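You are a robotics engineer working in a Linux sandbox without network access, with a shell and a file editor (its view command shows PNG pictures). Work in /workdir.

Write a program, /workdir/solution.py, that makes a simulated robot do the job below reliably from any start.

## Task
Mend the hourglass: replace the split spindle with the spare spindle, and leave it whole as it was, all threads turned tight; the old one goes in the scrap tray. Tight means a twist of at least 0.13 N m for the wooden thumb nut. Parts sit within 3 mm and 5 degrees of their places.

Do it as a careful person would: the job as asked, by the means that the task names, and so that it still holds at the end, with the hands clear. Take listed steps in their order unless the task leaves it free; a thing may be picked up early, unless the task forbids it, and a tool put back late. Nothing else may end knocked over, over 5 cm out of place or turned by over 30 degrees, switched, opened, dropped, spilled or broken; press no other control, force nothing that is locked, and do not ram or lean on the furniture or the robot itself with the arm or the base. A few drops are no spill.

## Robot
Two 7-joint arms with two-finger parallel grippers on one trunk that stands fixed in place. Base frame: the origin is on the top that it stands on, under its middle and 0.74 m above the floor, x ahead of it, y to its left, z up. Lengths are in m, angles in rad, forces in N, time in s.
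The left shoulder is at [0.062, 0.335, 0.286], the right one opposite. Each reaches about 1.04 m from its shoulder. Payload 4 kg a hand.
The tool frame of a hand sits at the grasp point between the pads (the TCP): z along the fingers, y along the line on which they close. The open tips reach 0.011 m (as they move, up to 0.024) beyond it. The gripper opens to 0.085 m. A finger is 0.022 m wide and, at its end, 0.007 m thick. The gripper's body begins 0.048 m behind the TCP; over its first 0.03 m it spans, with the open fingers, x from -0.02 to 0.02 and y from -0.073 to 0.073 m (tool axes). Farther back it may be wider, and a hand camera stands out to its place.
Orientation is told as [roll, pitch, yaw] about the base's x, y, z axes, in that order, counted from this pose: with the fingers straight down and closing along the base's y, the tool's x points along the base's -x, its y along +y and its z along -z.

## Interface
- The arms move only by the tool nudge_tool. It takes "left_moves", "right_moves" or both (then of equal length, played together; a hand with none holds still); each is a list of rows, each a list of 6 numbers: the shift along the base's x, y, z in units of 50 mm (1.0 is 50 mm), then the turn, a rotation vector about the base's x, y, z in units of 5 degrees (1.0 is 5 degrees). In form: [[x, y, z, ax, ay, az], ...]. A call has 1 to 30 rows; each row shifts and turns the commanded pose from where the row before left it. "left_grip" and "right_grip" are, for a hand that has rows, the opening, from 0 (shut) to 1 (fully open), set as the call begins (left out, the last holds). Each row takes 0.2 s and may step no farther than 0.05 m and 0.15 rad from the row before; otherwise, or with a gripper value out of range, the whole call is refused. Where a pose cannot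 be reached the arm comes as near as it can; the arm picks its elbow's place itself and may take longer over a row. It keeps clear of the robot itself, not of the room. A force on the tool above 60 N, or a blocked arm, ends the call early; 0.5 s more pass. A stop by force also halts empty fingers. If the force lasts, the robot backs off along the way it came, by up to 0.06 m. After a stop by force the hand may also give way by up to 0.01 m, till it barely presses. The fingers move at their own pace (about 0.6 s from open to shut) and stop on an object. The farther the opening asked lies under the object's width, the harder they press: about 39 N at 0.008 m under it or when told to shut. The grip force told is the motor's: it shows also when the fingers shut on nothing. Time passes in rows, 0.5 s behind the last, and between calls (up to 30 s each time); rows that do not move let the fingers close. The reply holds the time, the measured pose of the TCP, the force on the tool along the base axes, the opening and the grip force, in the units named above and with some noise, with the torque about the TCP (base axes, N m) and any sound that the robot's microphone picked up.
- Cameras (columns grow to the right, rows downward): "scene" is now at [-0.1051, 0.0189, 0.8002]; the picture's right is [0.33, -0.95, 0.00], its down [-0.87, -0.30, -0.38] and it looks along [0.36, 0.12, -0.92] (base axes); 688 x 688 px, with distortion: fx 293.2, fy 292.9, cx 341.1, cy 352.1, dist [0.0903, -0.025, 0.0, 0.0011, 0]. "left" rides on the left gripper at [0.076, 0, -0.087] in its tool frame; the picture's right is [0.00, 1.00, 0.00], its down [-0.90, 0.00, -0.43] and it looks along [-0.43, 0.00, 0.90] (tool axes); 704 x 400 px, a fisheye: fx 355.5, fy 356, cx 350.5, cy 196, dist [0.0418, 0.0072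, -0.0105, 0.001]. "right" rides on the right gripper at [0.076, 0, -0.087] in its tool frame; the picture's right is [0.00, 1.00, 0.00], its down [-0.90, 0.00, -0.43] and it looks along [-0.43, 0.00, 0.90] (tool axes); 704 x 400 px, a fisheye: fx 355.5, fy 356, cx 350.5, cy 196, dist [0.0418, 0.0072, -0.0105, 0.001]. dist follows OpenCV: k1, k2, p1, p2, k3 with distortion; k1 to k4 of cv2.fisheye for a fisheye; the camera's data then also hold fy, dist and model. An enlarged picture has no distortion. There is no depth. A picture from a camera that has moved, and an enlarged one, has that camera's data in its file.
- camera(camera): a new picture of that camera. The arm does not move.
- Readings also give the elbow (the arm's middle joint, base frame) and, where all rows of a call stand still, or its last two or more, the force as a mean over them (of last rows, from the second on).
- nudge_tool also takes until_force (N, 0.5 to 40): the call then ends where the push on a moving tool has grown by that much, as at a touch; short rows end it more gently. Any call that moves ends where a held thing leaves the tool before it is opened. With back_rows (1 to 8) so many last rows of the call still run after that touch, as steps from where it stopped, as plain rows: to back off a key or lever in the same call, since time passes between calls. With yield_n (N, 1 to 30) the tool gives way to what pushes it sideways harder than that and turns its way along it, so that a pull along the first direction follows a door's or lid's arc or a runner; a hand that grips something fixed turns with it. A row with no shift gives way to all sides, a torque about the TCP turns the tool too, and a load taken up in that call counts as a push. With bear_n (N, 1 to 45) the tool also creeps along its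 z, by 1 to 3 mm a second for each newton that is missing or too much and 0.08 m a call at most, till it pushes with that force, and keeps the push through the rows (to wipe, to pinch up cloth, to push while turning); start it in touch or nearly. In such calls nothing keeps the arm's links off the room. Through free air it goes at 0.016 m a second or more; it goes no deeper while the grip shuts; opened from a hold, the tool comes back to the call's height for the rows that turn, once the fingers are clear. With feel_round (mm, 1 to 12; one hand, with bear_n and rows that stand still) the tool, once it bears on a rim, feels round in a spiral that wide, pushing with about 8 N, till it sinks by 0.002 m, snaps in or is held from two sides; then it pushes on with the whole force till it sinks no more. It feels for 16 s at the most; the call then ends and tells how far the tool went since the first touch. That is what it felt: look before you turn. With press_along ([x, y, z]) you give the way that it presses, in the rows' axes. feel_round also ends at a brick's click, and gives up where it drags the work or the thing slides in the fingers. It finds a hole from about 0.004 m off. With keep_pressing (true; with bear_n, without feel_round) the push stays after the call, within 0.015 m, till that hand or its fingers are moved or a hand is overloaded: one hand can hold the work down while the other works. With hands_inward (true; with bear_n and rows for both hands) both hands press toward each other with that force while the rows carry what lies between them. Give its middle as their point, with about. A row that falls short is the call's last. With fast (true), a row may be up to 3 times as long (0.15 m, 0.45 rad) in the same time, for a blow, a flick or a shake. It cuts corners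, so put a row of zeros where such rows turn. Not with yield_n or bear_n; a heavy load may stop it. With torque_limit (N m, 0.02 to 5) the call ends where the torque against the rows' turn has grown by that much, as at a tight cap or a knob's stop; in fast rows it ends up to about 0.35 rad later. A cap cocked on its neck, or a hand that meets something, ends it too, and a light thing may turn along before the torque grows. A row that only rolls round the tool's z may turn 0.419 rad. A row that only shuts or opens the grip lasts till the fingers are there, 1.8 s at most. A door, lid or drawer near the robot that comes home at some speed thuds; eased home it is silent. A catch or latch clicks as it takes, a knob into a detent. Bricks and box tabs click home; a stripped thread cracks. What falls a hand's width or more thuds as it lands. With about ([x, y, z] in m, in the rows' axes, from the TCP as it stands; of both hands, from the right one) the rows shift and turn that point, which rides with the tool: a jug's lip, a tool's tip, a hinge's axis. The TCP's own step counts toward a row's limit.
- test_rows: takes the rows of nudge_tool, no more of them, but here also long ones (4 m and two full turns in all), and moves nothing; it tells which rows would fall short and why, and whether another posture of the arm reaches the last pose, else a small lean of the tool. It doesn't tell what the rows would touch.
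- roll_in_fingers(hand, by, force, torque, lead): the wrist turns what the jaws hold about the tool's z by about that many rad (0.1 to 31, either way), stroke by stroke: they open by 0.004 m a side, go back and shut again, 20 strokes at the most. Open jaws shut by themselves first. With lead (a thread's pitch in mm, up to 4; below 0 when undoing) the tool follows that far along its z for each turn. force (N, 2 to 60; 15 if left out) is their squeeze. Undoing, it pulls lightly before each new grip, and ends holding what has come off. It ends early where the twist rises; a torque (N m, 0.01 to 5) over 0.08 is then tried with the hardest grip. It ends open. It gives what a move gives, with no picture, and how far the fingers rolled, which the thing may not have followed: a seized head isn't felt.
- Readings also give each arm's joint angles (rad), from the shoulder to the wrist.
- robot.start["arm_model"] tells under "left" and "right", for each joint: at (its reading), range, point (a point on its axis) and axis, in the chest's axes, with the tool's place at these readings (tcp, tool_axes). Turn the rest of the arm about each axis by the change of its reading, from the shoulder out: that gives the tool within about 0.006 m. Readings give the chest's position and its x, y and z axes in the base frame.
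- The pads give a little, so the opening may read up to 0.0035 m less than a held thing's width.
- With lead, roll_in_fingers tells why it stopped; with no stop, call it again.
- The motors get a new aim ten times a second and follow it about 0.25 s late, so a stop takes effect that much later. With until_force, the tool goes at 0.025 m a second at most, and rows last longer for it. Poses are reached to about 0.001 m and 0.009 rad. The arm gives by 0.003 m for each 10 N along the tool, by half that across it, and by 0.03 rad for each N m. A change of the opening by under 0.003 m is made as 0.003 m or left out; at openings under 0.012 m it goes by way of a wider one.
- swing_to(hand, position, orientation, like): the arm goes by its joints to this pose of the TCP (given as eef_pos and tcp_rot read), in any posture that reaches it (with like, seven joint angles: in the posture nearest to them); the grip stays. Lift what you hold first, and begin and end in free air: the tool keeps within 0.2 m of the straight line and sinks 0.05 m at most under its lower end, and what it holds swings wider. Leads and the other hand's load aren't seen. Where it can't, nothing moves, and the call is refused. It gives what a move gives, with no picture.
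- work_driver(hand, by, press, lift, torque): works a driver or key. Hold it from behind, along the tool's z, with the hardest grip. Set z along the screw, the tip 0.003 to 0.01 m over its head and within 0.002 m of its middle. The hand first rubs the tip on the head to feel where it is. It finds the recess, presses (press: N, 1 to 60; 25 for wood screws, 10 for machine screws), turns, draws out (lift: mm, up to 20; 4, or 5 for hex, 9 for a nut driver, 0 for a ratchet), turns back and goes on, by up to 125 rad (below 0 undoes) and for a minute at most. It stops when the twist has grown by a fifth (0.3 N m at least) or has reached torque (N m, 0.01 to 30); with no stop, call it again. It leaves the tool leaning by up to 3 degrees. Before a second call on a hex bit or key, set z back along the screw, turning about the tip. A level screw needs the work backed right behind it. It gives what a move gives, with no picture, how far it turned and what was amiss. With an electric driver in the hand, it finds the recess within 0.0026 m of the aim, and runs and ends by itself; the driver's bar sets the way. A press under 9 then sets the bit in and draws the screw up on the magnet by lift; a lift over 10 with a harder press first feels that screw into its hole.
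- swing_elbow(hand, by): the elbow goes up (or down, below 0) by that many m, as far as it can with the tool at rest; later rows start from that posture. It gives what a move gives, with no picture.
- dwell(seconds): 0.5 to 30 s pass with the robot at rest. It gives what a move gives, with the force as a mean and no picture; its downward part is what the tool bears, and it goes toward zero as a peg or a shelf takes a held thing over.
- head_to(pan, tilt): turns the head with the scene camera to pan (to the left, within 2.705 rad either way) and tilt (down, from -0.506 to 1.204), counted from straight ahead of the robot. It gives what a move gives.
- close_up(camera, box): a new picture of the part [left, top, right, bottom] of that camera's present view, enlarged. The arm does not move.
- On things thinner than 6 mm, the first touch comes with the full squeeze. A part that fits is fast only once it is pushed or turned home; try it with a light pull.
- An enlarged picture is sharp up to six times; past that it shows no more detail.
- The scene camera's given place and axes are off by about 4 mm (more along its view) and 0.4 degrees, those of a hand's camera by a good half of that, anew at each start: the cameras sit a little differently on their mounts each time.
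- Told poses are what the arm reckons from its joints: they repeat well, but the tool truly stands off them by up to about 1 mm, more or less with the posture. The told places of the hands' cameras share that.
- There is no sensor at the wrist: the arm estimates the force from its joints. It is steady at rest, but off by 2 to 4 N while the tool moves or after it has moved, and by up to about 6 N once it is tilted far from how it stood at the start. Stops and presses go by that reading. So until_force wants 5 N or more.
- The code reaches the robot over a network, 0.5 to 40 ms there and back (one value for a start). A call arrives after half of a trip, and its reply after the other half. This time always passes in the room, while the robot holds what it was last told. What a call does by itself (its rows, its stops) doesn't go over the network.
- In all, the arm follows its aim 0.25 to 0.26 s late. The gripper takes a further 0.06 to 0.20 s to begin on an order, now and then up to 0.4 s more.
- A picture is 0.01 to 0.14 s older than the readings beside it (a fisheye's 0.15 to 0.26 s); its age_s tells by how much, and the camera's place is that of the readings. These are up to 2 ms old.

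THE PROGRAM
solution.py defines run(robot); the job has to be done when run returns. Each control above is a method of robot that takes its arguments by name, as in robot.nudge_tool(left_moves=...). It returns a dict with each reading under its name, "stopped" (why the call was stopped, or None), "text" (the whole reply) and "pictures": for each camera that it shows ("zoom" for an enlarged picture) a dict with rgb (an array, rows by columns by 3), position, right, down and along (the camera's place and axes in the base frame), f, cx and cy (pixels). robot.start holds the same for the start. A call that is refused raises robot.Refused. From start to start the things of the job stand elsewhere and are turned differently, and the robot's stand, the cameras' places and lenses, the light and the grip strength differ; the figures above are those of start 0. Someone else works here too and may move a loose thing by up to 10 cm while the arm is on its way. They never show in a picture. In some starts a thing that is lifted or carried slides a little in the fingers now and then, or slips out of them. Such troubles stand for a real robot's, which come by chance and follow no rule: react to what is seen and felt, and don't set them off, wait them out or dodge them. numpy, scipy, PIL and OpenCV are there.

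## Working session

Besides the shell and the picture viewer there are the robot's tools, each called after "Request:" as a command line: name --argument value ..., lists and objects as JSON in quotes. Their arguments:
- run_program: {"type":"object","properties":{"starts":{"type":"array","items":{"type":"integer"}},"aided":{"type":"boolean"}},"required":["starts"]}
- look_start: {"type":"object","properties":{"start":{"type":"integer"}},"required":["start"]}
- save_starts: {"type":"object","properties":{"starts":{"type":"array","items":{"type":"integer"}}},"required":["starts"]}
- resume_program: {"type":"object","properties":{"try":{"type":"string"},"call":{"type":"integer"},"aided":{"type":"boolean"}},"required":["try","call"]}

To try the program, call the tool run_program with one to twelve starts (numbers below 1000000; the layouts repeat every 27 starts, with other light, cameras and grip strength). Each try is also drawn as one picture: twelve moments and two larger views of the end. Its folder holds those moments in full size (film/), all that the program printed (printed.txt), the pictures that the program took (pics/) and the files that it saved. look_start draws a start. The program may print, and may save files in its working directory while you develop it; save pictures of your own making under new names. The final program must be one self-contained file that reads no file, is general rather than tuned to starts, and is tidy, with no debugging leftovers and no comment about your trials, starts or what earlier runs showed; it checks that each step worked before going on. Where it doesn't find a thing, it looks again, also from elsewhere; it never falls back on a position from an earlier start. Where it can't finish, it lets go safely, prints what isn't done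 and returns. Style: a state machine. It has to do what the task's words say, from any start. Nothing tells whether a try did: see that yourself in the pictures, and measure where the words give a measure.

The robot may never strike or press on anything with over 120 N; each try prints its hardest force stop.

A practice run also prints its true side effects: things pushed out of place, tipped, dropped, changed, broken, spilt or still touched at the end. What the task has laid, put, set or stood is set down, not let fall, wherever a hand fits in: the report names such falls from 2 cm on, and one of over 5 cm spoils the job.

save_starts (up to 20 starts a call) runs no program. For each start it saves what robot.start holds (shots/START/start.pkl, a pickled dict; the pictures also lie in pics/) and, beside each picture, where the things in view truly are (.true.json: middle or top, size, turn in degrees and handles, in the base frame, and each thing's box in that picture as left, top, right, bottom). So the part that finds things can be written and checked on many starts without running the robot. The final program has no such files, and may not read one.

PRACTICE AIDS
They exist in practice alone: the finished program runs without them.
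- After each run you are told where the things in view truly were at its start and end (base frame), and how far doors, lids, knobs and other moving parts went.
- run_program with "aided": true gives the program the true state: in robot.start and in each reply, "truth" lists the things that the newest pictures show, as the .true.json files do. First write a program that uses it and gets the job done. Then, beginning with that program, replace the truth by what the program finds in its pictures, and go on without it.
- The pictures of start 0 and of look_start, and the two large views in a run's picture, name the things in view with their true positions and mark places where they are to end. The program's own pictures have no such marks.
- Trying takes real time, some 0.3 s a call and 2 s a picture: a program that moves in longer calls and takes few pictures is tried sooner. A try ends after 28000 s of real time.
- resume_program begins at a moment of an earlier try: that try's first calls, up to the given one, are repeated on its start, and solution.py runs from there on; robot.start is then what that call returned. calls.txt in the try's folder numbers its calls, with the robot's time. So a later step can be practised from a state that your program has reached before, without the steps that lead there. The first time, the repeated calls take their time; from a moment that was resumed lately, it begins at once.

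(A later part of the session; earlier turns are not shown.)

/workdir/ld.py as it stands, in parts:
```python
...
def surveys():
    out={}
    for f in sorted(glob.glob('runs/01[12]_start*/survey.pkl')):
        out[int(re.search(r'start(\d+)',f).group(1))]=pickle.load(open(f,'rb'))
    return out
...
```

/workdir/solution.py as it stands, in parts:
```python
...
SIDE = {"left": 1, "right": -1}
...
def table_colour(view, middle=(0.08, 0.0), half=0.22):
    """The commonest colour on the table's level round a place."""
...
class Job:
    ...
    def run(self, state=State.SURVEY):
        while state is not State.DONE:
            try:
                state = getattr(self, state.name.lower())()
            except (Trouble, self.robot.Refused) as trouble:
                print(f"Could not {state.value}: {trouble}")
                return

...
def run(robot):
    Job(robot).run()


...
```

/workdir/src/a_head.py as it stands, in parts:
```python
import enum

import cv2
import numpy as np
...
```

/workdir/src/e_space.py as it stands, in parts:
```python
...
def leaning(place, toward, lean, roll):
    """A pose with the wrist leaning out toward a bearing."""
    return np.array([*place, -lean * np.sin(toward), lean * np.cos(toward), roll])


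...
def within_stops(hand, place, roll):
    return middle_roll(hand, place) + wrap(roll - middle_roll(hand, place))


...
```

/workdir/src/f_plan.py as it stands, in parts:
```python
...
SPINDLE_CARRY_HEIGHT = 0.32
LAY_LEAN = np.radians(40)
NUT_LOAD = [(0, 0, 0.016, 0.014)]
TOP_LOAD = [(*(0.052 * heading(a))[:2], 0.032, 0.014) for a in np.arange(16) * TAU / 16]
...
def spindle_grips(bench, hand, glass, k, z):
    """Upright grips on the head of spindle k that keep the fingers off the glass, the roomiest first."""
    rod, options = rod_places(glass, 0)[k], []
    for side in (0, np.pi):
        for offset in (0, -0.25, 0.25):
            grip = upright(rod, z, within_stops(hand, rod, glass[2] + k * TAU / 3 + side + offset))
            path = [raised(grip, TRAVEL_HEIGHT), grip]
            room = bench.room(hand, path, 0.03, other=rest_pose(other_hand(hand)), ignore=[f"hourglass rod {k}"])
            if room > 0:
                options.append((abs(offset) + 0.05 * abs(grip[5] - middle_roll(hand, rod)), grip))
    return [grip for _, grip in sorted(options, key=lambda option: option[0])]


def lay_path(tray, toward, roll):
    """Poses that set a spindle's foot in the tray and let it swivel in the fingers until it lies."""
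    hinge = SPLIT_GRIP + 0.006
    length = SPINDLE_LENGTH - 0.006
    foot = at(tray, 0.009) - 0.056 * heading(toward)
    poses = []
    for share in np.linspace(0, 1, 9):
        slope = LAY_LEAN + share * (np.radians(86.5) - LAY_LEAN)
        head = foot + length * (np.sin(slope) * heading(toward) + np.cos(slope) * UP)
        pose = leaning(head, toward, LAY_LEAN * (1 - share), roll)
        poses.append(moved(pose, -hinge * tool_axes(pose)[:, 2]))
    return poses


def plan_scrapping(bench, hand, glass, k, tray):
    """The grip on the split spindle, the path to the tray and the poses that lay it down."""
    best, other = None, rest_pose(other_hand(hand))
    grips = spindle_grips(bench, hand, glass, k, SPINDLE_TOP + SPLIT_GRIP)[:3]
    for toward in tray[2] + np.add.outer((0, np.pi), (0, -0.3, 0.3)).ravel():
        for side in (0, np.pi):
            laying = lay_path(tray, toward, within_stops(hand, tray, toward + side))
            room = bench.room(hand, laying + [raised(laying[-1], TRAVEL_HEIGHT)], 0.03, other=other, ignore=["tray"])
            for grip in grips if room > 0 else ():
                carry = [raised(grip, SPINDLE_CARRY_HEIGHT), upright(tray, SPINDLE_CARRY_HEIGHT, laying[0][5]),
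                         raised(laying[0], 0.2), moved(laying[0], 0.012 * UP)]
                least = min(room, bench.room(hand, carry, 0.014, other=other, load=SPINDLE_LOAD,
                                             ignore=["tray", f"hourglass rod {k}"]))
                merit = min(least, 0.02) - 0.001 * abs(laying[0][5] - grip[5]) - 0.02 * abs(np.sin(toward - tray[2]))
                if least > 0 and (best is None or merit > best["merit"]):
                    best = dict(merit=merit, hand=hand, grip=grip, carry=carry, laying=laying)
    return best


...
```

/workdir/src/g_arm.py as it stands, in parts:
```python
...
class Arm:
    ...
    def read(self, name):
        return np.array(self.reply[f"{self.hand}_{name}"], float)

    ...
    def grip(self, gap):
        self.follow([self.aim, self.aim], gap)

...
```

```bash
cd /workdir; cat src/g_arm.py src/h_job.py
```

```text
# ---------------------------------------------------------------- one arm

class Trouble(Exception):
    """A step did not work."""


class Arm:
    """Moves one arm, keeps track of its commanded pose and takes pictures with its camera."""

    CAMERA_PLACE = np.array([0.076, 0.0, -0.087])
    CAMERA_AXES = np.array([[0.0, 1.0, 0.0], [-0.9, 0.0, -0.43], [-0.43, 0.0, 0.9]]).T

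    def __init__(self, robot, hand):
        self.robot, self.hand = robot, hand
        self.reply = robot.start
        self.aim = np.zeros(6)
        self.aim = self.pose()
        self.mount = np.zeros(6)
        self.grey = None

    def read(self, name):
        return np.array(self.reply[f"{self.hand}_{name}"], float)

    def axes(self):
        return Rotation.from_euler("xyz", self.read("tcp_rot")).as_matrix() @ np.diag([-1.0, 1.0, -1.0])

    def point(self, offset=(0, 0, 0)):
        """Where a point of the tool frame is."""
        return self.read("eef_pos") + self.axes() @ offset

    def pose(self):
        axes = self.axes()
        hinge = np.cross(UP, -axes[:, 2])
        lean = hinge * np.arctan2(np.linalg.norm(hinge), -axes[2, 2]) / max(np.linalg.norm(hinge), 1e-9)
        roll = self.aim[5] + wrap(bearing(turn(lean).T @ axes[:, 0]) - self.aim[5])
        return np.array([*self.point(), *lean[:2], roll])

    def gap(self):
        return float(self.read("finger_gap"))

    def swing(self, pose):
        """Goes by the joints to a pose in free air, into the posture that the plans assume."""
        orientation = Rotation.from_matrix(tool_axes(pose) @ np.diag([-1.0, 1.0, -1.0])).as_euler("xyz")
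        self.reply = self.robot.swing_to(hand=self.hand, position=pose[:3].tolist(), orientation=orientation.tolist(),
                                         like=posture(self.hand, pose[None])[0][0].tolist())
        self.aim = pose.copy()
        if self.reply["stopped"]:
            self.aim = self.pose()
            raise Trouble(f"the {self.hand} arm was stopped: {self.reply['stopped']}")

    def follow(self, poses, grip=None, **guards):
        """One row for each pose. Returns whether one of the guards ended the move."""
        poses = np.reshape(poses, (-1, 6))
        for first in range(0, len(poses), 30):
            path = np.vstack([self.aim, poses[first:first + 30]])
            axes = tool_axes(path)
            turns = Rotation.from_matrix(axes[1:] @ axes[:-1].transpose(0, 2, 1)).as_rotvec()
            rows = np.hstack([np.diff(path[:, :3], axis=0) / 0.05, np.degrees(turns) / 5]).round(6)
            orders = {f"{self.hand}_moves": rows.tolist(), **guards}
            if grip is not None and first == 0:
                orders[f"{self.hand}_grip"] = grip / 0.085
            self.reply = self.robot.nudge_tool(**orders)
            self.aim = path[-1]
            if self.reply["stopped"]:
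                self.aim = self.pose()
                if guards:
                    return True
                raise Trouble(f"the {self.hand} arm was stopped: {self.reply['stopped']}")
        return False

    def glide(self, *corners, step=0.03, grip=None, **guards):
        """Goes through poses in straight lines."""
        legs = [between(a, b, step, 0.13) for a, b in zip((self.aim, *corners), corners)]
        return self.follow(np.vstack([pose for leg in legs for pose in (leg, leg[-1:])]), grip, **guards)

    def reach(self, *corners, step=0.03, grip=None):
        """Glides through free air and makes sure of having arrived."""
        self.glide(*corners, step=step, grip=grip)
        for slack in (0.002, 0.003, None):
            miss = abs(self.pose() - self.aim)
            if slack is None and (miss[:3].max() > 0.004 or miss[3:].max() > 0.04):
                raise Trouble(f"the {self.hand} hand does not reach its place")
            if slack is None or (miss[:3].max() < slack and miss[3:].max() < 10 * slack):
                return
            self.aim = self.pose()
            self.glide(corners[-1], step=step)

    def grip(self, gap):
        self.follow([self.aim, self.aim], gap)

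    def rise(self, z=TRAVEL_HEIGHT, grip=None):
        if self.aim[2] < z - 0.005:
            self.glide(raised(self.aim, z), grip=grip)

    def travel(self, pose, grip=None):
        """With an empty hand: up, across at a safe height and straight down to a pose."""
        self.rise()
        self.swing(raised(pose, max(pose[2], TRAVEL_HEIGHT)))
        self.reach(pose, grip=grip)

    def rest(self):
        if np.linalg.norm(self.aim[:3] - rest_pose(self.hand)[:3]) > 0.01:
            self.rise()
            self.swing(rest_pose(self.hand))

    def line_up(self, target, z, tip=(0, 0, 0), roll=None):
        """Comes down to z in ever smaller stages, steering a point of the tool over the target."""
        for height in (0.005, 0.003, 0.002, 0.001, 0.0):
            miss = at(target, 0) - at(self.point(tip), 0)
            twist = 0.0 if roll is None else wrap(roll - self.pose()[5])
            if height < 0.002 and np.linalg.norm(miss) < 0.0004 and abs(twist) < 0.005:
                break
            share = 1.0 if height > 0.004 else 0.7
            self.glide(raised(moved(self.aim, share * miss, share * twist), z + height), step=0.01)
        if self.aim[2] > z + 1e-5:
            self.glide(raised(self.aim, z))

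    def feel_down(self, z, step=0.001, force=5):
        """Lowers the hand toward z till something bears it; returns whether anything did."""
        return self.follow(between(self.aim, raised(self.aim, z), step, 0.1), until_force=force)

    def look(self, middle, half):
        """An enlarged picture that reaches about half (m) round a point."""
        self.follow([self.aim])
        lens = self.robot.start["pictures"][self.hand]
        local = (middle - self.point(self.CAMERA_PLACE)) @ self.axes() @ self.CAMERA_AXES
        off_axis = np.arctan2(np.hypot(*local[:2]), local[2])
        pixel = np.array([lens["cx"], lens["cy"]]) + lens["f"] * off_axis * local[:2] / max(np.hypot(*local[:2]), 1e-6)
        size = np.array(lens["rgb"].shape[1::-1])
        reach = min(lens["f"] * np.arctan(half / np.linalg.norm(local)), size[1] / 2)
        pixel = np.clip(pixel, reach, size - reach)
        self.reply = self.robot.close_up(camera=self.hand, box=[int(v) for v in (*(pixel - reach), *(pixel + reach))])
        return View(self.reply["pictures"]["zoom"], self.mount)


# ---------------------------------------------------------------- the job

NUT_POINTS, KNOB_POINTS, PLATE_POINTS = surface(NUT), surface(KNOB), surface(PLATE)
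LOOK_HEIGHT = 0.225
SHUT, NUT_LIGHT, NUT_CLEAR, SPINDLE_LIGHT, SPINDLE_CLEAR, KNOB_CLEAR, OPEN = 0.0, 0.018, 0.032, 0.011, 0.028, 0.044, 0.085


def top_parts(pose, nuts, z=PLATE_TOP):
    rods = rod_places(pose, z)
    return [PLATE_POINTS + at(pose, z), KNOB_POINTS + at(pose, z)] + [NUT_POINTS + rods[k] for k in nuts]


class State(enum.Enum):
    SURVEY = "find the things"
    CALIBRATE = "measure the hourglass"
    STEADY = "steady the hourglass"
    UNSCREW = "take the nuts off"
    LIFT_TOP = "take the top off"
    SCRAP = "lay the split spindle in the tray"
    FIT_SPARE = "fit the spare spindle"
    FIT_TOP = "put the top back"
    SCREW_ON = "put the nuts back and tighten them"
    INSPECT = "check the hourglass"
    DONE = "done"


class Job:
    def __init__(self, robot):
        self.robot = robot
        self.arms = {hand: Arm(robot, hand) for hand in SIDE}
        self.bench = Bench()
        self.scene = self.glass = self.tray = self.spare = None
        self.seen_by = {}
        self.hold = None
        self.nuts_on = [0, 1, 2]
        self.parked = []
        self.top = None
        self.split = None
        self.mended = False

    def run(self, state=State.SURVEY):
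        while state is not State.DONE:
            try:
                state = getattr(self, state.name.lower())()
            except (Trouble, self.robot.Refused) as trouble:
                print(f"Could not {state.value}: {trouble}")
                return

    # ---- finding the things

    def survey(self):
        lifts = {f"{hand}_moves": [[0, 0, (0.45 - arm.point()[2]) / 0.2, 0, 0, 0]] * 4 for hand, arm in self.arms.items()}
        self.robot.nudge_tool(**lifts)
        for arm in sorted(self.arms.values(), key=lambda arm: -SIDE[arm.hand] * arm.point()[1]):
            arm.swing(rest_pose(arm.hand))
        self.robot.head_to(pan=0.0, tilt=1.2)
        whole = View(self.robot.camera(camera="scene")["pictures"]["scene"])
        corners = whole.project([(x, y, 0) for x in (-0.25, 0.52) for y in (-0.39, 0.39)])
        box = [int(v) for v in (*corners.min(0), *corners.max(0))]
        self.scene = View(self.robot.close_up(camera="scene", box=box)["pictures"]["zoom"])
        self.glass, score = find_nut_triangle(self.scene, table_colour(self.scene), (0.15, 0), 0.33, 0.002)
        if score < 0.25:
            raise Trouble("no hourglass is seen")
        self.map_bench()
        return State.CALIBRATE

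    def map_bench(self):
        grey, bench = table_colour(self.scene), self.bench
        bench.bare = find_bare_table(self.scene, grey, bench.chart)
        bench.remove("sheet")
        for k, corners in enumerate(find_printed_sheets(self.scene, grey)):
            bench.put_sheet(f"sheet {k}", corners, self.glass)
        self.tray, share = find_tray(self.scene, grey, (0.12, 0), 0.38)
        self.spare, score = find_spare(self.scene, grey, (0.12, 0), 0.36, 0.002)
        if share < 0.5 or score < 0.2:
            raise Trouble("the tray or the spare is not seen")
        bench.put("tray", rectangle(self.tray, *TRAY_SIZE[:2]), 0.0, TRAY_SIZE[2])
        bench.put("spare", self.spare, 0.009, SPARE_TOP)
        bench.put("spare block", self.spare, 0.04, 0.02)
        bench.put_hourglass(self.glass, True)

    def calibrate(self):
        rough = self.glass
        for arm in self.arms.values():
            self.glass = self.seen_by[arm.hand] = self.calibrate_camera(arm)
            arm.rest()
        self.scene.place += at(self.glass - rough, 0)
        self.map_bench()
        return State.STEADY

    def calibrate_camera(self, arm):
        """Looks at the nuts from several sides, to learn both the hourglass's pose and the camera's mount."""
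        low, high = self.bench.roll_range(arm.hand, self.glass, LOOK_HEIGHT, OPEN,
                                          other=rest_pose(other_hand(arm.hand)), ignore=["hourglass"])
        rolls = (low + high) / 2 + np.array([-1, 0, 1]) * min(2.0, (high - low) / 2)
        arm.travel(upright(self.glass, 0.285, rolls[0]), grip=OPEN)
        views = [arm.look(at(self.glass, NUT_MIDDLE), 0.13)]
        colours = self.bench.chart.lay(views[0], 0.0)[self.bench.bare > 0.015]
        arm.grey = np.median(colours[colours.min(1) > 0], axis=0)
        pose, score = find_nut_triangle(views[0], arm.grey, self.glass, 0.11, 0.0012)
        if score < 0.25:
            raise Trouble("the hand does not see the nuts")
        pose[2] = self.glass[2] + wrap(pose[2] - self.glass[2], TAU / 3)
        for roll in rolls:
            arm.reach(upright(pose, LOOK_HEIGHT, roll))
            views.append(arm.look(at(pose, NUT_MIDDLE), 0.08))
        spread = np.array([0.005, 0.005, 0.05, 0.002, 0.002, 0.003, 0.004, 0.004, 0.004])
        start, marks = np.r_[pose, np.zeros(6)], []
        for view in views:
            found, _ = find_nut_triangle(view, arm.grey, pose, 0.08, 0.001)
            found[2] = pose[2] + wrap(found[2] - pose[2], TAU / 3)
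            marks.append(view.project(rod_places(found, NUT_MIDDLE + 0.002)))

        def mounted(values):
            for view in views:
                view.correct(values[3:])
            return views

        def misses(steps):
            values = start + steps * spread
            nuts = rod_places(values, NUT_MIDDLE + 0.002)
            return np.r_[np.ravel([view.project(nuts) - mark for view, mark in zip(mounted(values), marks)]) / 4, steps]

        values = start + least_squares(misses, np.zeros(9), loss="soft_l1").x * spread
        values, shares = fit_outlines(
            lambda values: [(view, part) for view in mounted(values) for part in top_parts(values, range(3))],
            values, spread, (8, 6, 4, 3, 2.5, 2.5))
        if shares.mean() < 0.25:
            raise Trouble("the pictures of the nuts do not agree")
        arm.mount = values[3:]
        return values[:3]

    def see_nut(self, arm, foot):
        """Where the nut stands that is expected with its foot at this point."""
        view = arm.look(foot + 0.011 * UP, 0.05)
        chart = Chart(foot, 0.03, 0.0007)
        wood = chart.lay(view, foot[2] + 0.013, cherry(view.rgb, arm.grey))
        score = chart.mean(wood, 0.0095) - chart.mean(wood, 0.017, 0.013)
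        place, cell = chart.peak(score)
        place, shares = fit_outlines(lambda place: [(view, NUT_POINTS + at(place, foot[2]))], place, [0.003] * 2,
                                     (14, 9, 6, 4, 3))
        if score[cell] < 0.2 or shares[0] < 0.3:
            raise Trouble("a nut is not where it should be")
        return at(place, foot[2])

    # ---- steadying

    def steady(self):
        plans = [plan_hold(self.bench, self.seen_by[hand], hand) for hand in SIDE
                 if self.hold is None or hand == self.hold["hand"]]
        self.hold = max(filter(None, plans), key=lambda plan: plan["merit"], default=None)
        if self.hold is None:
            raise Trouble("no hand can get at a spindle")
        helper, path = self.arms[self.hold["hand"]], self.hold["path"]
        self.worker().rest()
        helper.rise()
        helper.swing(path[0])
        helper.reach(path[1], path[2], grip=SPINDLE_CLEAR)
        if helper.glide(path[3], step=0.005, until_force=7):
            raise Trouble("the steadying hand met something")
        helper.grip(SHUT)
        if not 0.009 < helper.gap() < 0.018:
            raise Trouble("the steadying hand has no spindle")
        return State.SCREW_ON if self.mended else State.UNSCREW

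    def worker(self):
        return self.arms[other_hand(self.hold["hand"])]

    def let_go(self):
        helper, path = self.arms[self.hold["hand"]], self.hold["path"]
        helper.grip(SPINDLE_CLEAR)
        helper.glide(path[2], step=0.01)
        helper.glide(path[1], path[0])
        helper.rest()

    # ---- taking apart

    def unscrew(self):
        arm, other = self.worker(), self.hold["path"][-1]
        k = self.hold["rod"] if self.hold["rod"] in self.nuts_on else self.nuts_on[0]
        rod = rod_places(self.glass, PLATE_TOP)[k]
        low, high = stroke_range(self.bench, arm.hand, rod, other)
        path = plan_parking(self.bench, arm.hand, upright(rod, LOOK_HEIGHT, (low + high) / 2), 0.024, NUT_GRIP,
                            NUT_LOAD, other)
        if path is None:
            raise Trouble("there is no place for a nut")
        arm.travel(upright(rod, LOOK_HEIGHT, low), grip=NUT_CLEAR + 0.004)
        arm.line_up(self.see_nut(arm, rod), PLATE_TOP + NUT_GRIP)
        seat, turned = arm.aim.copy(), 0.0
        while True:
            rise = min((turned + high - low) / TAU * THREAD_PITCH, 0.0052)
            self.stroke(arm, moved(seat, rise * UP, high - low), NUT_LIGHT if turned else SHUT)
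            turned += high - low - 0.15
            if not 0.017 < arm.gap() < 0.025:
                raise Trouble("the fingers have no nut")
            if turned > 7.2 * TAU:
                if not arm.glide(moved(arm.aim, 0.012 * UP), step=0.002, until_force=8):
                    break
                arm.glide(moved(seat, rise * UP, high - low))
                if turned > 12 * TAU:
                    raise Trouble("a nut does not come off")
            self.stroke(arm, moved(seat, rise * UP), NUT_CLEAR)
        self.nuts_on.remove(k)
        arm.glide(raised(arm.aim, CARRY_HEIGHT))
        self.set_down(arm, path[1:], NUT_CLEAR + 0.004)
        arm.reach(raised(path[-1], 0.062))
        spot = self.see_nut(arm, at(path[-1], 0.0))
        self.parked.append(upright(spot, NUT_GRIP, path[-1][5]))
        self.bench.put(f"nut {len(self.parked)}", spot[:2], 0.022, 0.022)
        if self.nuts_on:
            return State.UNSCREW
        arm.rest()
        self.let_go()
        return State.LIFT_TOP

    @staticmethod
    def stroke(arm, end, grip, **guards):
        """Sets the fingers, then rolls the wrist."""
        return arm.follow(np.vstack([arm.aim, arm.aim, between(arm.aim, end, 0.01, 0.19)]), grip, **guards)

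    @staticmethod
    def set_down(arm, path, gap):
        arm.reach(*path[:-1], moved(path[-1], 0.007 * UP))
        if not arm.feel_down(path[-1][2] - 0.006):
            raise Trouble("the table is not felt under a part")
        arm.grip(gap)

    def lift_top(self):
        self.bench.put_hourglass(self.glass, False)
        for arm in (self.worker(), self.arms[self.hold["hand"]]):
            path = plan_lifting(self.bench, arm.hand, self.glass)
            if path:
                break
        else:
            raise Trouble("there is no place for the top")
        arm.travel(raised(path[0], LOOK_HEIGHT), grip=OPEN)
        self.glass = self.see_bare_top(arm, self.glass, PLATE_TOP)
        arm.grip(KNOB_CLEAR)
        arm.line_up(self.glass, path[0][2])
        arm.grip(SHUT)
        if not 0.021 < arm.gap() < 0.03:
            raise Trouble("the fingers have no knob")
        self.top = dict(hand=arm.hand, path=path, roll=arm.pose()[5] - self.glass[2], lifted=arm.pose())
        self.see_held_top(arm)
        if arm.glide(moved(arm.aim, 0.03 * UP), step=0.002, until_force=10):
            raise Trouble("the top does not come off")
        self.see_held_top(arm)
        self.set_down(arm, path[1:], KNOB_CLEAR)
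        self.bench.put("top", path[-1][:2], PLATE_RADIUS, 0.031)
        arm.travel(raised(path[0], LOOK_HEIGHT), grip=OPEN)
        self.glass = self.see_rods(arm, self.glass)
        self.split = self.see_split(arm)
        self.bench.put_hourglass(self.glass, False)
        return State.SCRAP

    def choose(self, planner, *details):
        plans = [planner(self.bench, hand, self.glass, self.split, *details) for hand in SIDE]
        plan = max(filter(None, plans), key=lambda plan: plan["merit"], default=None)
        if plan is None:
            raise Trouble("neither hand has a way")
        self.arms[other_hand(plan["hand"])].rest()
        return self.arms[plan["hand"]], plan

    def scrap(self):
        arm, plan = self.choose(plan_scrapping, self.tray)
        arm.travel(raised(plan["grip"], 0.21), grip=SPINDLE_CLEAR)
        self.glass = self.see_rods(arm, self.glass)
        arm.line_up(rod_places(self.glass, 0)[self.split], plan["grip"][2])
        arm.grip(SPINDLE_LIGHT)
        if not 0.011 < arm.gap() < 0.017:
            raise Trouble("the fingers have no spindle")
        if arm.glide(raised(arm.aim, SPINDLE_CARRY_HEIGHT), step=0.005, until_force=10):
            raise Trouble("the split spindle does not come off")
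        self.see_held_spindle(arm, SPLIT_GRIP)
        arm.reach(*plan["carry"])
        arm.glide(*plan["laying"][:1], step=0.003)
        for pose in plan["laying"][1:]:
            arm.follow(between(arm.aim, pose, 0.004, 0.03))
        arm.grip(SPINDLE_CLEAR)
        arm.reach(raised(arm.aim, 0.16), grip=SPINDLE_CLEAR)
        arm.look(at(self.tray, 0.01), 0.13)
        return State.FIT_SPARE

    # ---- putting together

    def fit_spare(self):
        arm, plan = self.choose(plan_fetching, self.spare)
        arm.travel(raised(plan["seat"], 0.21), grip=NUT_CLEAR)
        self.glass = self.see_rods(arm, self.glass)
        arm.travel(raised(plan["grip"], SPARE_TOP + 0.045))
        self.spare = self.see_spare(arm)
        arm.line_up(self.spare, plan["grip"][2])
        arm.grip(SHUT)
        if not 0.011 < arm.gap() < 0.017:
            raise Trouble("the fingers have no spindle")
        tip = (at(self.spare, SPARE_TOP - SPINDLE_LENGTH) - arm.point()) @ arm.axes() * [1, 0, 1]
        if arm.glide(moved(arm.aim, 0.025 * UP), step=0.003, until_force=15):
            raise Trouble("the spare does not come out")
        self.bench.remove("spare")
        self.bench.put("block", self.spare[:2], 0.04, 0.02)
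        arm.reach(raised(arm.aim, SPINDLE_CARRY_HEIGHT), raised(plan["seat"], SPINDLE_CARRY_HEIGHT))
        self.see_held_spindle(arm, SPARE_GRIP)
        arm.line_up(rod_places(self.glass, 0)[self.split], ROD_TOP + tip[2] + 0.004, tip)
        self.see_held_spindle(arm, SPARE_GRIP)
        if arm.feel_down(ROD_TOP + tip[2] - 0.012):
            raise Trouble("the spare does not go on its rod")
        if arm.feel_down(plan["seat"][2] + 0.006, 0.004, 10) or not arm.feel_down(plan["seat"][2] - 0.006):
            raise Trouble("the spare does not go down to the base")
        arm.grip(SPINDLE_CLEAR)
        arm.glide(raised(arm.aim, 0.21), step=0.015)
        self.glass = self.see_rods(arm, self.glass)
        return State.FIT_TOP

    def fit_top(self):
        arm, path = self.arms[self.top["hand"]], self.top["path"]
        self.arms[other_hand(arm.hand)].rest()
        arm.travel(raised(path[0], LOOK_HEIGHT), grip=OPEN)
        self.glass = self.see_rods(arm, self.glass)
        arm.travel(raised(path[-1], 0.078))
        lying = self.see_bare_top(arm, np.array([*path[-1][:2], path[-1][5] - self.top["roll"]]), 0.015)
        arm.grip(KNOB_CLEAR)
        arm.line_up(lying, path[-1][2])
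        arm.grip(SHUT)
        if not 0.021 < arm.gap() < 0.03:
            raise Trouble("the fingers have no knob")
        middle = (at(lying, 0.015) - arm.point()) @ arm.axes() * [1, 0, 1]
        roll = path[0][5] + wrap(self.glass[2] + arm.pose()[5] - lying[2] - path[0][5])
        arm.reach(raised(arm.aim, CARRY_HEIGHT), upright(self.glass, CARRY_HEIGHT, roll))
        self.bench.remove("top")
        self.see_held_top(arm)
        arm.line_up(self.glass, ROD_TOP + 0.015 + KNOB_GRIP + 0.004, middle, roll)
        self.see_held_top(arm)
        arm.feel_down(PLATE_TOP + KNOB_GRIP - 0.006)
        if arm.point()[2] > PLATE_TOP + KNOB_GRIP + 0.002:
            raise Trouble("the top does not go down")
        arm.grip(KNOB_CLEAR)
        arm.reach(raised(arm.aim, LOOK_HEIGHT))
        arm.grip(OPEN)
        self.glass = self.see_bare_top(arm, self.glass, PLATE_TOP)
        shift = self.glass - self.seen_by[arm.hand]
        self.seen_by = {hand: pose + shift for hand, pose in self.seen_by.items()}
        self.bench.put_hourglass(self.glass, True)
        arm.rest()
        self.mended = True
        return State.STEADY

    def screw_on(self):
        arm, other = self.worker(), self.hold["path"][-1]
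        k = max(set(range(3)) - set(self.nuts_on), key=lambda k: k != self.hold["rod"])
        rod = rod_places(self.glass, PLATE_TOP)[k]
        low, high = stroke_range(self.bench, arm.hand, rod, other)
        arm.travel(upright(rod, LOOK_HEIGHT - 0.01, high), grip=NUT_CLEAR + 0.004)
        rod = self.see_rod_end(arm, k)
        spot = self.parked.pop()
        arm.travel(raised(spot, 0.062))
        foot = self.see_nut(arm, at(spot, 0.0))
        arm.line_up(foot, NUT_GRIP)
        arm.grip(NUT_LIGHT)
        if not 0.017 < arm.gap() < 0.025:
            raise Trouble("the fingers have no nut")
        tip = (foot - arm.point()) @ arm.axes() * [1, 0, 1]
        arm.reach(raised(arm.aim, CARRY_HEIGHT), upright(rod, CARRY_HEIGHT, (low + high) / 2),
                  upright(rod, LOOK_HEIGHT, high))
        arm.look(arm.point(tip), 0.05)
        arm.line_up(rod, ROD_TOP + NUT_GRIP + 0.003, tip)
        arm.feel_down(PLATE_TOP + NUT_GRIP - 0.001)
        if arm.point()[2] > ROD_TOP + NUT_GRIP - 0.002:
            raise Trouble("a nut does not go on its rod")
        self.stroke(arm, moved(arm.aim, -0.001 * UP, low - high), NUT_LIGHT)
        seat, turned = upright(rod, PLATE_TOP + NUT_GRIP, high), high - low
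        while turned < 8.3 * TAU:
            rise = max(0.005 - turned / TAU * THREAD_PITCH, 0.0)
            self.stroke(arm, moved(seat, rise * UP), NUT_CLEAR)
            self.stroke(arm, moved(seat, (rise - 0.0008) * UP, low - high), NUT_LIGHT, torque_limit=0.12)
            turned += max(high - arm.aim[5], 0.6)
        self.tighten(arm, seat, low, high)
        self.nuts_on.append(k)
        arm.grip(NUT_CLEAR + 0.004)
        arm.reach(raised(arm.aim, LOOK_HEIGHT))
        self.see_nut(arm, at(rod, PLATE_TOP))
        if len(self.nuts_on) < 3:
            return State.SCREW_ON
        arm.rest()
        self.let_go()
        return State.INSPECT

    def tighten(self, arm, seat, low, high):
        self.stroke(arm, seat, NUT_CLEAR)
        self.stroke(arm, moved(seat, roll=-1.0), SHUT, torque_limit=0.22)
        arm.follow([arm.aim] * 5)

    def inspect(self):
        return State.DONE


def run(robot):
    Job(robot).run()
```

```bash
cd /workdir; cat dev.py stubs.py build.sh t5.py t6.py dbg.py ld.py
```

```text
# ================================================================ development only
import pickle as _pk, time as _tm, traceback as _tb
class Logged:
    def __init__(s, r):
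        s.r=r; s.start=r.start; s.Refused=r.Refused; s.n=0; s.truth=r.start.get('truth') or []; s.f=open('log.txt','a'); s.pics=[]; s.tag=''; s.t=r.start['time_s']; s.job=None; s.prev={}
    def note(s,*a): print(*a,file=s.f,flush=True)
    def changes(s):
        o=[]; cnt={}
        for t in s.truth:
            i=cnt[t['name']]=cnt.get(t['name'],0)+1; key=(t['name'],i)
            v=(tuple(t.get('centre',t.get('top'))),t['yaw'],t.get('tilt'))
            if s.prev.get(key)!=v and t['name']!='hourglass leaflet':
                nm=t['name'].replace('hourglass ','').replace('wooden thumb ','').replace(' spindle','')
                o.append('%s%d(%s y%d t%s)'%(nm,i,','.join('%d'%round(x*1000) for x in v[0]),v[1],v[2]))
            s.prev[key]=v
        return ' '.join(o)
    def __getattr__(s,name):
        fn=getattr(s.r,name)
        def call(**k):
            try: r=fn(**k)
            except s.Refused as e: s.note(s.n,name,'REFUSED',e); s.n+=1; raise
            s.n+=1
            if r.get('truth'): s.truth=r['truth']
            h=k.get('hand') or ('left' if 'left_moves' in k else 'right' if 'right_moves' in k else None)
            s.t=r.get('time_s',s.t); o=f"{s.n} t{s.t:.0f} {name[:5]}"
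            if h and h+'_eef_pos' in r:
                o+=f" {h[0]} n{len(k.get(h+'_moves',[]))} {np.round(np.array(r[h+'_eef_pos'])*1000,1).tolist()} r{np.round(np.degrees(r[h+'_tcp_rot']),1).tolist()} F{r[h+'_ft_force']} Tz{r[h+'_wrist_torque'][2]} g{r[h+'_finger_gap']*1000:.1f}/{r[h+'_gripper_force']:.0f} J3 {r[h+'_joint angles'][2]:.1f}"
                o+=''.join(f' {a}={b}' for a,b in k.items() if a in('until_force','torque_limit'))
            ex=[l for l in r['text'].split('\n') if l and not l.startswith(('left','right','chest','head ','time','truth'))] if name not in('camera','close_up') else []
            s.note(o,('STOP '+r['stopped']) if r.get('stopped') else '',str(ex)[:300] if ex else '','|',s.changes())
            if name=='close_up':
                a=s.job.arms.get(k['camera']); p=r['pictures']['zoom']
                s.pics.append(dict(n=s.n,tag=s.tag,cam=k['camera'],pic={**{q:v for q,v in p.items() if q!='rgb'},'png':cv2.imencode('.png',p['rgb'])[1]},truth=s.truth,glass=None if s.job.glass is None else s.job.glass.copy(),
                    **({} if a is None else dict(mount=a.mount.copy(),grey=a.grey,place=np.array(r[a.hand+'_eef_pos']),rot=r[a.hand+'_tcp_rot']))))
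                _pk.dump(s.pics[-1],open('shot%03d.pkl'%s.n,'wb')); s.pics.pop()
            return r
        return call
def _truth(job,name): return [t for t in job.robot.truth if t['name']==name]
def _tpose(job,name='hourglass base'):
    t=_truth(job,name)
    return np.array([*t[0]['centre'][:2],np.radians(t[0]['yaw']-90)]) if t else None
def _traced(name):
    fn=getattr(Job,name)
    def f(self,*a,**k):
        self.robot.tag=name; r=fn(self,*a,**k)
        o=f'  > {name} {np.round(np.array(r,float)*1000,1).tolist() if isinstance(r,np.ndarray) else r}'
        self.robot.note(o); return r
    setattr(Job,name,f)
_lu=Arm.line_up
def _line_up(self,target,z,tip=(0,0,0),roll=None):
    _lu(self,target,z,tip,roll); self.robot.note('  > line_up miss',np.round((self.point(tip)[:2]-target[:2])*1000,2),'tip',np.round(np.array(tip)*1000,1),'aim off',np.round((self.point()-self.aim[:3])*1000,1))
Arm.line_up=_line_up
def _dump(job,state):
    d={k:v for k,v in job.__dict__.items() if k not in('robot','arms','bench','scene')}
    _pk.dump(dict(job=d,bench={k:v for k,v in job.bench.__dict__.items() if k!='chart'},scene=job.scene and job.scene.__dict__,state=state.name,n=job.robot.n,
        arms={h:{k:v for k,v in a.__dict__.items() if k not in('robot','reply')} for h,a in job.arms.items()}),open('ck%03d_%s.pkl'%(job.robot.n,state.name),'wb'))
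def _staged(name):
    fn=getattr(Job,name)
    def f(self):
        self.robot.note('==',name,self.robot.n); self.robot.tag=name
        if name not in ('survey','calibrate'): _dump(self,State[name.upper()])
        return fn(self)
    setattr(Job,name,f)
def run(robot):
    if 'stubs' in globals(): stubs()
    for n in dir(Job):
        if n.startswith(('see_','calibrate_')): _traced(n)
    for st in State:
        if hasattr(Job,st.name.lower()): _staged(st.name.lower())
    L=Logged(robot); job=L.job=Job(L); t0=_tm.time(); state=State.SURVEY
    if RESUME:
        d=_pk.load(open(RESUME,'rb')); job.__dict__.update(d['job']); job.bench.__dict__.update(d['bench']); L.n=d['n']; state=State[d['state']]
        job.scene=View.__new__(View); job.scene.__dict__.update(d['scene'])
        first=_pk.load(open(RESUME.rsplit('/',1)[0]+'/lens.pkl','rb')); L.start={**robot.start,'pictures':first}
        for h,a in job.arms.items(): a.__dict__.update(d['arms'][h])
    _pk.dump({h:L.start['pictures'][h] for h in SIDE},open('lens.pkl','wb'))
    try: job.run(state)
    except Exception: print(_tb.format_exc()[-600:])
    print('end t%.0f w%.0f n%d'%(L.t,_tm.time()-t0,L.n))
def stubs():
    def shifted(job,name,guess):
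        t=_tpose(job,name)
        if t is None: return guess
        ref=job.__dict__.setdefault('ref',{})
        if name not in ref: ref[name]=(job.seen_by[job.worker().hand].copy(),job.ref0)
        g0,t0=ref[name]; d=t-t0; d[2]=wrap(d[2])
        return g0+d*(abs(d)>[.0015,.0015,.02])
    cal=Job.calibrate
    def calibrate(self):
        r=cal(self); self.ref0=_tpose(self); return r
    Job.calibrate=calibrate
    def own(job,arm,pose): return pose+job.seen_by[arm.hand]-job.seen_by[job.worker().hand]
    def see_bare_top(self,arm,guess,z):
        view=arm.look(at(guess,z),0.08)
        xy,sh=fit_outlines(lambda p:[(view,P) for P in top_parts([*p,0],[],z)],guess[:2],[.004,.004],(20,14,9,6,4,2.5))
        t=_tpose(self,'hourglass top')
        yaw=guess[2] if t is None else guess[2]+wrap(t[2]-guess[2],TAU/3)*(abs(wrap(t[2]-guess[2],TAU/3))>.025)
        return np.array([*xy,yaw])
    def see_rods(self,arm,guess):
        arm.look(at(guess,0.16),0.085); return own(self,arm,shifted(self,'hourglass base',guess))
    def see_split(self,arm):
        c=_truth(self,'split spindle')[0]['centre']
        return int(np.argmin([np.linalg.norm(r[:2]-c[:2]) for r in rod_places(self.glass,0)]))
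    def see_held_top(self,arm): arm.look(arm.point((0,0,.027)),0.075)
    def see_held_spindle(self,arm,grip): arm.look(arm.point((0,0,.11)),0.05)
    def see_spare(self,arm):
        view=arm.look(at(self.spare,SPARE_TOP-.01),0.05); c=np.array(_truth(self,'spare spindle')[0]['centre'][:2])
        ring=surface([(.007,0)])
        xy,sh=fit_outlines(lambda p:[(view,ring+at(p,SPARE_TOP))],c,[.002,.002],(12,8,5,3))
        self.robot.note('spare fit',np.round((xy-c)*1000,1),sh)
        return xy if np.linalg.norm(xy-c)<.003 else c
    def see_rod_end(self,arm,k):
        arm.look(rod_places(self.glass,ROD_TOP)[k]*.6+at(self.glass,ROD_TOP)*.4,0.07)
        self.glass=own(self,arm,shifted(self,'hourglass base',self.glass)); return rod_places(self.glass,PLATE_TOP)[k]
    for f in (see_bare_top,see_rods,see_split,see_held_top,see_held_spindle,see_spare,see_rod_end): setattr(Job,f.__name__,f)
    tg=Job.tighten
    def tighten(self,arm,seat,low,high):
        if len(self.nuts_on)==1:
            self.stroke(arm,moved(seat,roll=(low-high)/3),NUT_CLEAR)
            arm.reply=self.robot.roll_in_fingers(hand=arm.hand,by=1.5,torque=0.22,lead=0.8); arm.aim=arm.pose()
        else: tg(self,arm,seat,low,high)
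    Job.tighten=tighten
#!/bin/bash
# build.sh final | dev [checkpoint]
cd /workdir
cat src/*.py > solution.py
if [ "$1" = dev ]; then cat dev.py >> solution.py; [ -f stubs.py ] && cat stubs.py >> solution.py; echo "RESUME='$2'" >> solution.py; fi
python3 -m py_compile solution.py && wc -l solution.py
import glob,time,sys
exec(''.join(open(f).read() for f in sorted(glob.glob('src/[a-f]_*.py'))))
from ld import *
S=surveys(); ims=[]
for k,s in S.items():
    t0=time.time()
    v=View(s['zoom']); g=table_colour(v); T={t['name']:t for t in s['truth']}
    glass=np.array([*T['hourglass base']['centre'][:2],np.radians(T['hourglass base']['yaw']-90)])
    tray,_=find_tray(v,g,(0.12,0),0.38); spare,_=find_spare(v,g,(0.12,0),0.36,0.002)
    B=Bench(); B.bare=find_bare_table(v,g,B.chart)
    for i,h in enumerate(find_printed_sheets(v,g)): B.put_sheet(f'sheet {i}',h,glass)
    B.put('tray',rectangle(tray,*TRAY_SIZE[:2]),0,.03); B.put('spare',spare,.008,SPARE_TOP); B.put('spare block',spare,.04,.02)
    B.put_hourglass(glass,True)
    H=[plan_hold(B,glass,h) for h in SIDE]
    o=f'{k%27} '+' '.join('-' if not p else f"{p['hand']} r{p['rod']} m{p['merit']:.2f} az{np.degrees(p['path'][-1][5]):.0f} l{np.degrees(np.hypot(*p['path'][-1][3:5])):.0f}" for p in H)
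    H=[p for p in H if p]
    im=np.clip(B.chart.lay(v,0.0),0,255).astype(np.uint8); im=cv2.resize(im,None,fx=2,fy=2)
    px=lambda p:tuple(int(x) for x in ((np.array(p[:2])-B.chart.origin)/B.chart.step*2)[::-1])
    if H:
        p=max(H,key=lambda p:p['merit']); w=other_hand(p['hand'])
        e=p['path'][-1]; cv2.line(im,px(e),px(e[:3]-.31*tool_axes(e)[:,2]),(0,0,255) if w=='right' else (255,128,0),3)
        for j,rod in enumerate(rod_places(glass,0)):
            lo,hi=stroke_range(B,w,rod,e)
            q=plan_parking(B,w,upright(rod,.194,(lo+hi)/2),.024,NUT_GRIP,NUT_LOAD,e)
            o+=f' | {hi-lo:.1f} '+str(None if q is None else q[-1][:2].round(2))
            if q: B.put(f'nut {j}',q[-1][:2],.022,.022); cv2.circle(im,px(q[-1]),7,(255,255,0),2)
        B.put_hourglass(glass,False)
        L=[(h,plan_lifting(B,h,glass)) for h in (w,p['hand'])]
        o+=' top '+str([(h[0],q[-1][:2].round(2).tolist()) for h,q in L if q])
        L=[q for h,q in L if q]
        if L: B.put('top',L[0][-1][:2],PLATE_RADIUS,.031); cv2.circle(im,px(L[0][-1]),41,(0,255,0),2)
    o+=' scrap '+str([(q['hand'][0],round(float(q['merit']),3)) for q in [plan_scrapping(B,h,glass,0,tray) for h in SIDE] if q])
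    o+=' fetch '+str([(q['hand'][0],round(float(q['merit']),3)) for q in [plan_fetching(B,h,glass,0,spare) for h in SIDE] if q])
    print(o,'%.1fs'%(time.time()-t0)); ims.append(cv2.resize(im[::-1,::-1],(450,450)))
save('pics/a.png',ims,4)
import glob,time,sys
exec(''.join(open(f).read() for f in sorted(glob.glob('src/[a-f]_*.py'))+['dbg.py']))
from ld import *
S=surveys()
for k in (28,35):
    B,glass,tray,spare=bench_for(S[k]); B.put_hourglass(glass,False); hand='left'
    other=rest_pose(other_hand(hand))
    for g in spindle_grips(B,hand,glass,0,.156)[:3]:
      for s in (0,np.pi):
        toward=wrap(tray[2],np.pi); laying=lay_path(tray,toward,within_stops(hand,tray,toward+s))
        carry=[raised(g,.32),upright(tray,.32,laying[0][5]),raised(laying[0],.2),moved(laying[0],.012*UP)]
        print(k,g[5].round(2),why(B,hand,laying+[raised(laying[-1],.35)],.03,other=other,ignore=['tray']),'|',why(B,hand,carry,.014,other=other,load=SPINDLE_LOAD,ignore=['tray','hourglass rod 0']))
def why(B,hand,corners,gap,**d):
    poses=along(corners); j,_=posture(hand,poses)
    bad=np.flatnonzero(~((j>LOWEST_JOINTS)&(j<HIGHEST_JOINTS)).all(0))
    if len(bad): return 'J%s %s %s'%(bad+1,j.min(0)[bad].round(2),j.max(0)[bad].round(2))
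    P=B.prisms; r={}
    dd={k:v for k,v in d.items() if k!='other'}
    for n in P:
        B.prisms={n:P[n]}; r[n]=B.gaps(hand,poses,gap,**dd).min()
    B.prisms={}; r['other']=B.gaps(hand,poses,gap,**d).min(); B.prisms=P
    n=min(r,key=r.get); return '%s %.3f'%(n,r[n])
def bench_for(s):
    v=View(s['zoom']); g=table_colour(v); T={t['name']:t for t in s['truth']}
    glass=np.array([*T['hourglass base']['centre'][:2],np.radians(T['hourglass base']['yaw']-90)])
    tray,_=find_tray(v,g,(0.12,0),0.38); spare,_=find_spare(v,g,(0.12,0),0.36,0.002)
    B=Bench(); B.bare=find_bare_table(v,g,B.chart)
    for i,h in enumerate(find_printed_sheets(v,g)): B.put_sheet(f'sheet {i}',h,glass)
    B.put('tray',rectangle(tray,*TRAY_SIZE[:2]),0,.03); B.put('spare',spare,.008,SPARE_TOP); B.put('spare block',spare,.04,.02)
    B.put_hourglass(glass,True)
    return B,glass,tray,spare
import pickle,glob,numpy as np,cv2,re
def surveys():
    out={}
    for f in sorted(glob.glob('runs/01[12]_start*/survey.pkl')):
        out[int(re.search(r'start(\d+)',f).group(1))]=pickle.load(open(f,'rb'))
    return out
def save(name,ims,cols,w=None):
    ims=[np.asarray(i) if np.asarray(i).ndim==3 else np.dstack([i]*3) for i in ims]
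    ims=[i.astype(np.uint8) for i in ims]
    if w: ims=[cv2.resize(i,(w,int(round(w*i.shape[0]/i.shape[1]))),interpolation=cv2.INTER_AREA) for i in ims]
    H=max(i.shape[0] for i in ims);W=max(i.shape[1] for i in ims)
    rows=(len(ims)+cols-1)//cols
    o=np.zeros((rows*H,cols*W,3),np.uint8)
    for k,i in enumerate(ims): o[k//cols*H:k//cols*H+i.shape[0],k%cols*W:k%cols*W+i.shape[1]]=i
    cv2.imwrite(name,o[...,::-1])
```

```bash
cd /workdir; python3 - <<'E'
import re
p='src/f_plan.py'; s=open(p).read()
s=s.replace("LAY_LEAN = np.radians(40)\n","")
s=s.replace("def lay_path(tray, toward, roll):","def lay_path(tray, toward, lean, roll):")
s=s.replace("slope = LAY_LEAN + share * (np.radians(86.5) - LAY_LEAN)","slope = lean + share * (np.radians(86.5) - lean)")
s=s.replace("pose = leaning(head, toward, LAY_LEAN * (1 - share), roll)","pose = leaning(head, toward, lean * (1 - share), roll)")
s=s.replace("""        for side in (0, np.pi):
            laying = lay_path(tray, toward, within_stops(hand, tray, toward + side))
""","""        for side, lean in itertools.product((0, np.pi), (0.7, 0.56, 0.44)):
            laying = lay_path(tray, toward, lean, within_stops(hand, tray, toward + side))
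""")
s=s.replace("merit = min(least, 0.02) - 0.001 * abs(laying[0][5] - grip[5]) - 0.02 * abs(np.sin(toward - tray[2]))",
"merit = min(least, 0.02) + 0.08 * lean - 0.001 * abs(laying[0][5] - grip[5]) \\\n                    - 0.02 * abs(np.sin(toward - tray[2]))")
s=s.replace("best = dict(merit=merit, hand=hand, grip=grip, carry=carry, laying=laying)","best = dict(merit=merit, hand=hand, grip=grip, carry=carry, laying=laying, lean=lean)")
open(p,'w').write(s)
p='src/a_head.py'; s=open(p).read()
s=s.replace("import enum\n","import enum\nimport itertools\n")
open(p,'w').write(s)
E
sed -i "s/(q\['hand'\]\[0\],round(float(q\['merit'\]),3)) for q in \[plan_scrapping/(q['hand'][0],round(float(q['merit']),3),q['lean']) for q in [plan_scrapping/" t5.py; python3 t5.py; ./build.sh dev
```

```text
0 left r1 m1.80 az64 l52 right r0 m1.89 az-32 l52 | 5.3 [ 0.19 -0.13] | 5.3 [ 0.01 -0.1 ] | 5.3 [ 0.02 -0.17] top [('l', [0.2, -0.23]), ('r', [-0.14, -0.16])] scrap [('r', 0.066, 0.7)] fetch [('l', 0.02)] 8.2s
1 left r2 m1.43 az62 l52 right r1 m0.87 az-58 l44 | 5.3 [0.02 0.1 ] | 5.3 [ 0.2 -0.1] | 3.8 [ 0.26 -0.11] top [('r', [0.22, 0.2]), ('l', [0.27, 0.19])] scrap [('l', 0.065, 0.56)] fetch [('r', 0.02)] 5.6s
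2 left r1 m1.72 az64 l44 right r0 m1.87 az-26 l52 | 5.3 [0.28 0.03] | 5.3 [0.15 0.07] | 5.3 [ 0.09 -0.16] top [('l', [-0.02, -0.2]), ('r', [0.02, 0.14])] scrap [('l', 0.075, 0.7), ('r', 0.075, 0.7)] fetch [('l', 0.02)] 10.3s
4 left r2 m1.76 az60 l52 - | 5.3 [-0.01  0.13] | 5.3 [-0.08 -0.11] | 5.3 [-0.03  0.2 ] top [('r', [0.17, 0.16]), ('l', [0.26, 0.16])] scrap [('l', 0.075, 0.7)] fetch [('r', 0.02)] 8.9s
5 left r1 m1.89 az61 l52 right r0 m1.89 az-59 l52 | 5.3 [ 0.29 -0.22] | 5.3 [0.19 0.03] | 5.3 [ 0.14 -0.07] top [('r', [0.23, 0.26]), ('l', [0.05, -0.14])] scrap [('l', 0.068, 0.7), ('r', 0.075, 0.7)] fetch [('l', 0.018)] 8.9s
6 - right r0 m1.70 az-45 l52 | 5.3 [ 0.07 -0.1 ] | 5.3 [ 0.02 -0.17] | 2.5 [0.2  0.11] top [('r', [-0.09, -0.13])] scrap [('l', 0.065, 0.7), ('r', 0.072, 0.7)] fetch [('l', 0.019)] 13.5s
7 left r2 m1.76 az52 l52 right r1 m1.00 az-56 l60 | 5.3 [0.01 0.1 ] | 5.3 [ 0.25 -0.13] | 5.3 [0.03 0.19] top [('r', [0.22, 0.16]), ('l', [0.27, 0.15])] scrap [('l', 0.075, 0.7)] fetch [('r', 0.02)] 13.7s
8 left r2 m1.33 az57 l60 - | 5.3 [-0.01  0.13] | 3.0 [ 0.19 -0.1 ] | 4.2 [-0.02  0.21] top [('r', [0.19, 0.2]), ('l', [0.28, 0.2])] scrap [('l', 0.065, 0.56)] fetch [('r', 0.02)] 7.1s
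10 left r2 m1.62 az66 l52 right r1 m1.70 az-60 l52 | 5.3 [0.29 0.2 ] | 5.3 [ 0.09 -0.1 ] | 5.3 [0.35 0.22] top [('l', [0.22, -0.07]), ('r', [0.22, -0.07])] scrap [('l', 0.075, 0.7)] fetch [('r', 0.02)] 8.1s
12 left r2 m1.89 az66 l52 right r0 m1.36 az198 l60 | 5.3 [0.02 0.1 ] | 5.3 [0.41 0.1 ] | 5.3 [0.04 0.19] top [('r', [0.21, 0.07]), ('l', [0.21, 0.07])] scrap [('l', 0.073, 0.7)] fetch [('r', 0.02)] 10.0s
17 left r2 m1.70 az56 l52 - | 5.3 [0.01 0.1 ] | 3.2 [ 0.22 -0.09] | 5.3 [0.03 0.19] top [('r', [0.21, 0.21]), ('l', [0.28, 0.2])] scrap [('l', 0.07, 0.7)] fetch [('r', 0.02)] 6.5s
18 - right r1 m1.50 az181 l52 | 5.3 [ 0.15 -0.04] | 4.9 [ 0.22 -0.1 ] | 1.9 [ 0.17 -0.27] top [('l', [0.26, 0.17]), ('r', [-0.13, -0.15])] scrap [('l', 0.075, 0.7), ('r', 0.075, 0.7)] fetch [('l', 0.017), ('r', 0.019)] 7.3s
19 left r0 m1.84 az12 l52 right r0 m1.87 az-18 l52 | 5.3 [0.21 0.09] | 5.3 [-0.02 -0.15] | 5.3 [-0.03 -0.21] top [('l', [0.16, -0.25]), ('r', [-0.17, -0.23])] scrap [('r', 0.075, 0.7)] fetch [('l', 0.02)] 11.4s
1312 solution.py
```

```bash
cd /workdir; cat > mock.py <<'E'
# dry run: flushes out python errors; every Trouble is only noted
import sys,os,re,pickle,numpy as np
from ld import *
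K=int(sys.argv[1]) if len(sys.argv)>1 else 29
S=surveys()[K]; start=pickle.load(open('shots/%d/start.pkl'%(K%27),'rb'))
src=open('solution.py').read()
src=re.sub(r'raise Trouble\(','NOTE(',src)
seen=set()
def NOTE(m,*a):
    if m not in seen: print('note:',m); seen.add(m)
os.makedirs('/tmp/mock',exist_ok=True); os.chdir('/tmp/mock'); os.system('rm -f /tmp/mock/*')
exec(src)
D=np.diag([-1.,1,-1])
class R:
    class Refused(Exception): pass
    def __init__(s):
        s.start={**start,'truth':S['truth']}; s.t=0
        s.p={h:np.array(start[h+'_eef_pos'],float) for h in SIDE}; s.R={h:Rotation.from_euler('xyz',start[h+'_tcp_rot']) for h in SIDE}; s.g={h:.085 for h in SIDE}
    def rep(s,**k):
        r=dict(start); r.update(time_s=s.t,stopped=None,text='',truth=S['truth'],**k)
        for h in SIDE: r[h+'_eef_pos']=s.p[h].tolist(); r[h+'_tcp_rot']=s.R[h].as_euler('xyz').tolist(); r[h+'_finger_gap']=s.g[h]
        return r
    def nudge_tool(s,**k):
        for h in SIDE:
            rows=k.get(h+'_moves')
            if rows is None: continue
            assert 1<=len(rows)<=30
            if h+'_grip' in k: assert 0<=k[h+'_grip']<=1; s.g[h]=k[h+'_grip']*.085
            for r in rows:
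                r=np.array(r); assert np.linalg.norm(r[:3])<=1.0001
                a=np.radians(5*r[3:]); z=s.R[h].apply([0,0,1])
                assert np.linalg.norm(a)<=.15 or (np.linalg.norm(np.cross(a,z))<.01 and np.linalg.norm(r[:3])<.02),(r,z)
                s.p[h]=s.p[h]+r[:3]*.05; s.R[h]=Rotation.from_rotvec(a)*s.R[h]
            s.t+=.2*len(rows)+.5
        return s.rep()
    def swing_to(s,hand,position,orientation,like):
        s.p[hand]=np.array(position); s.R[hand]=Rotation.from_euler('xyz',orientation); s.t+=3; return s.rep()
    def head_to(s,**k): return s.rep()
    def dwell(s,**k): return s.rep()
    def roll_in_fingers(s,**k): return s.rep()
    def camera(s,camera): return s.rep(pictures={'scene':S['scene']})
    def close_up(s,camera,box):
        assert box[2]>box[0] and box[3]>box[1],box
        return s.rep(pictures={'zoom':S['zoom'] if camera=='scene' else S['views'][0][0]})
def cc(self,arm): arm.grey=table_colour(self.scene); return self.glass.copy()
Job.calibrate_camera=cc
_sn=Job.see_nut
Job.see_nut=lambda self,arm,foot:(_sn(self,arm,foot),foot)[1]
run(R())
E
time python3 mock.py 29; grep -c . /tmp/mock/log.txt; grep == /tmp/mock/log.txt
```

```text
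note: the steadying hand has no spindle
note: the fingers have no nut
note: the table is not felt under a part
note: a nut is not where it should be
note: the fingers have no knob
note: the fingers have no spindle
note: the spare does not go down to the base
end t1157 w14 n396
461
== survey 0
== calibrate 6
== steady 6
== unscrew 10
== unscrew 44
== unscrew 79
== lift_top 120
== scrap 143
== fit_spare 171
== fit_top 204
== steady 238
== screw_on 242
== screw_on 291
== screw_on 340
== inspect 396
real	0m15.134s
user	0m14.076s
sys	0m0.341s
```

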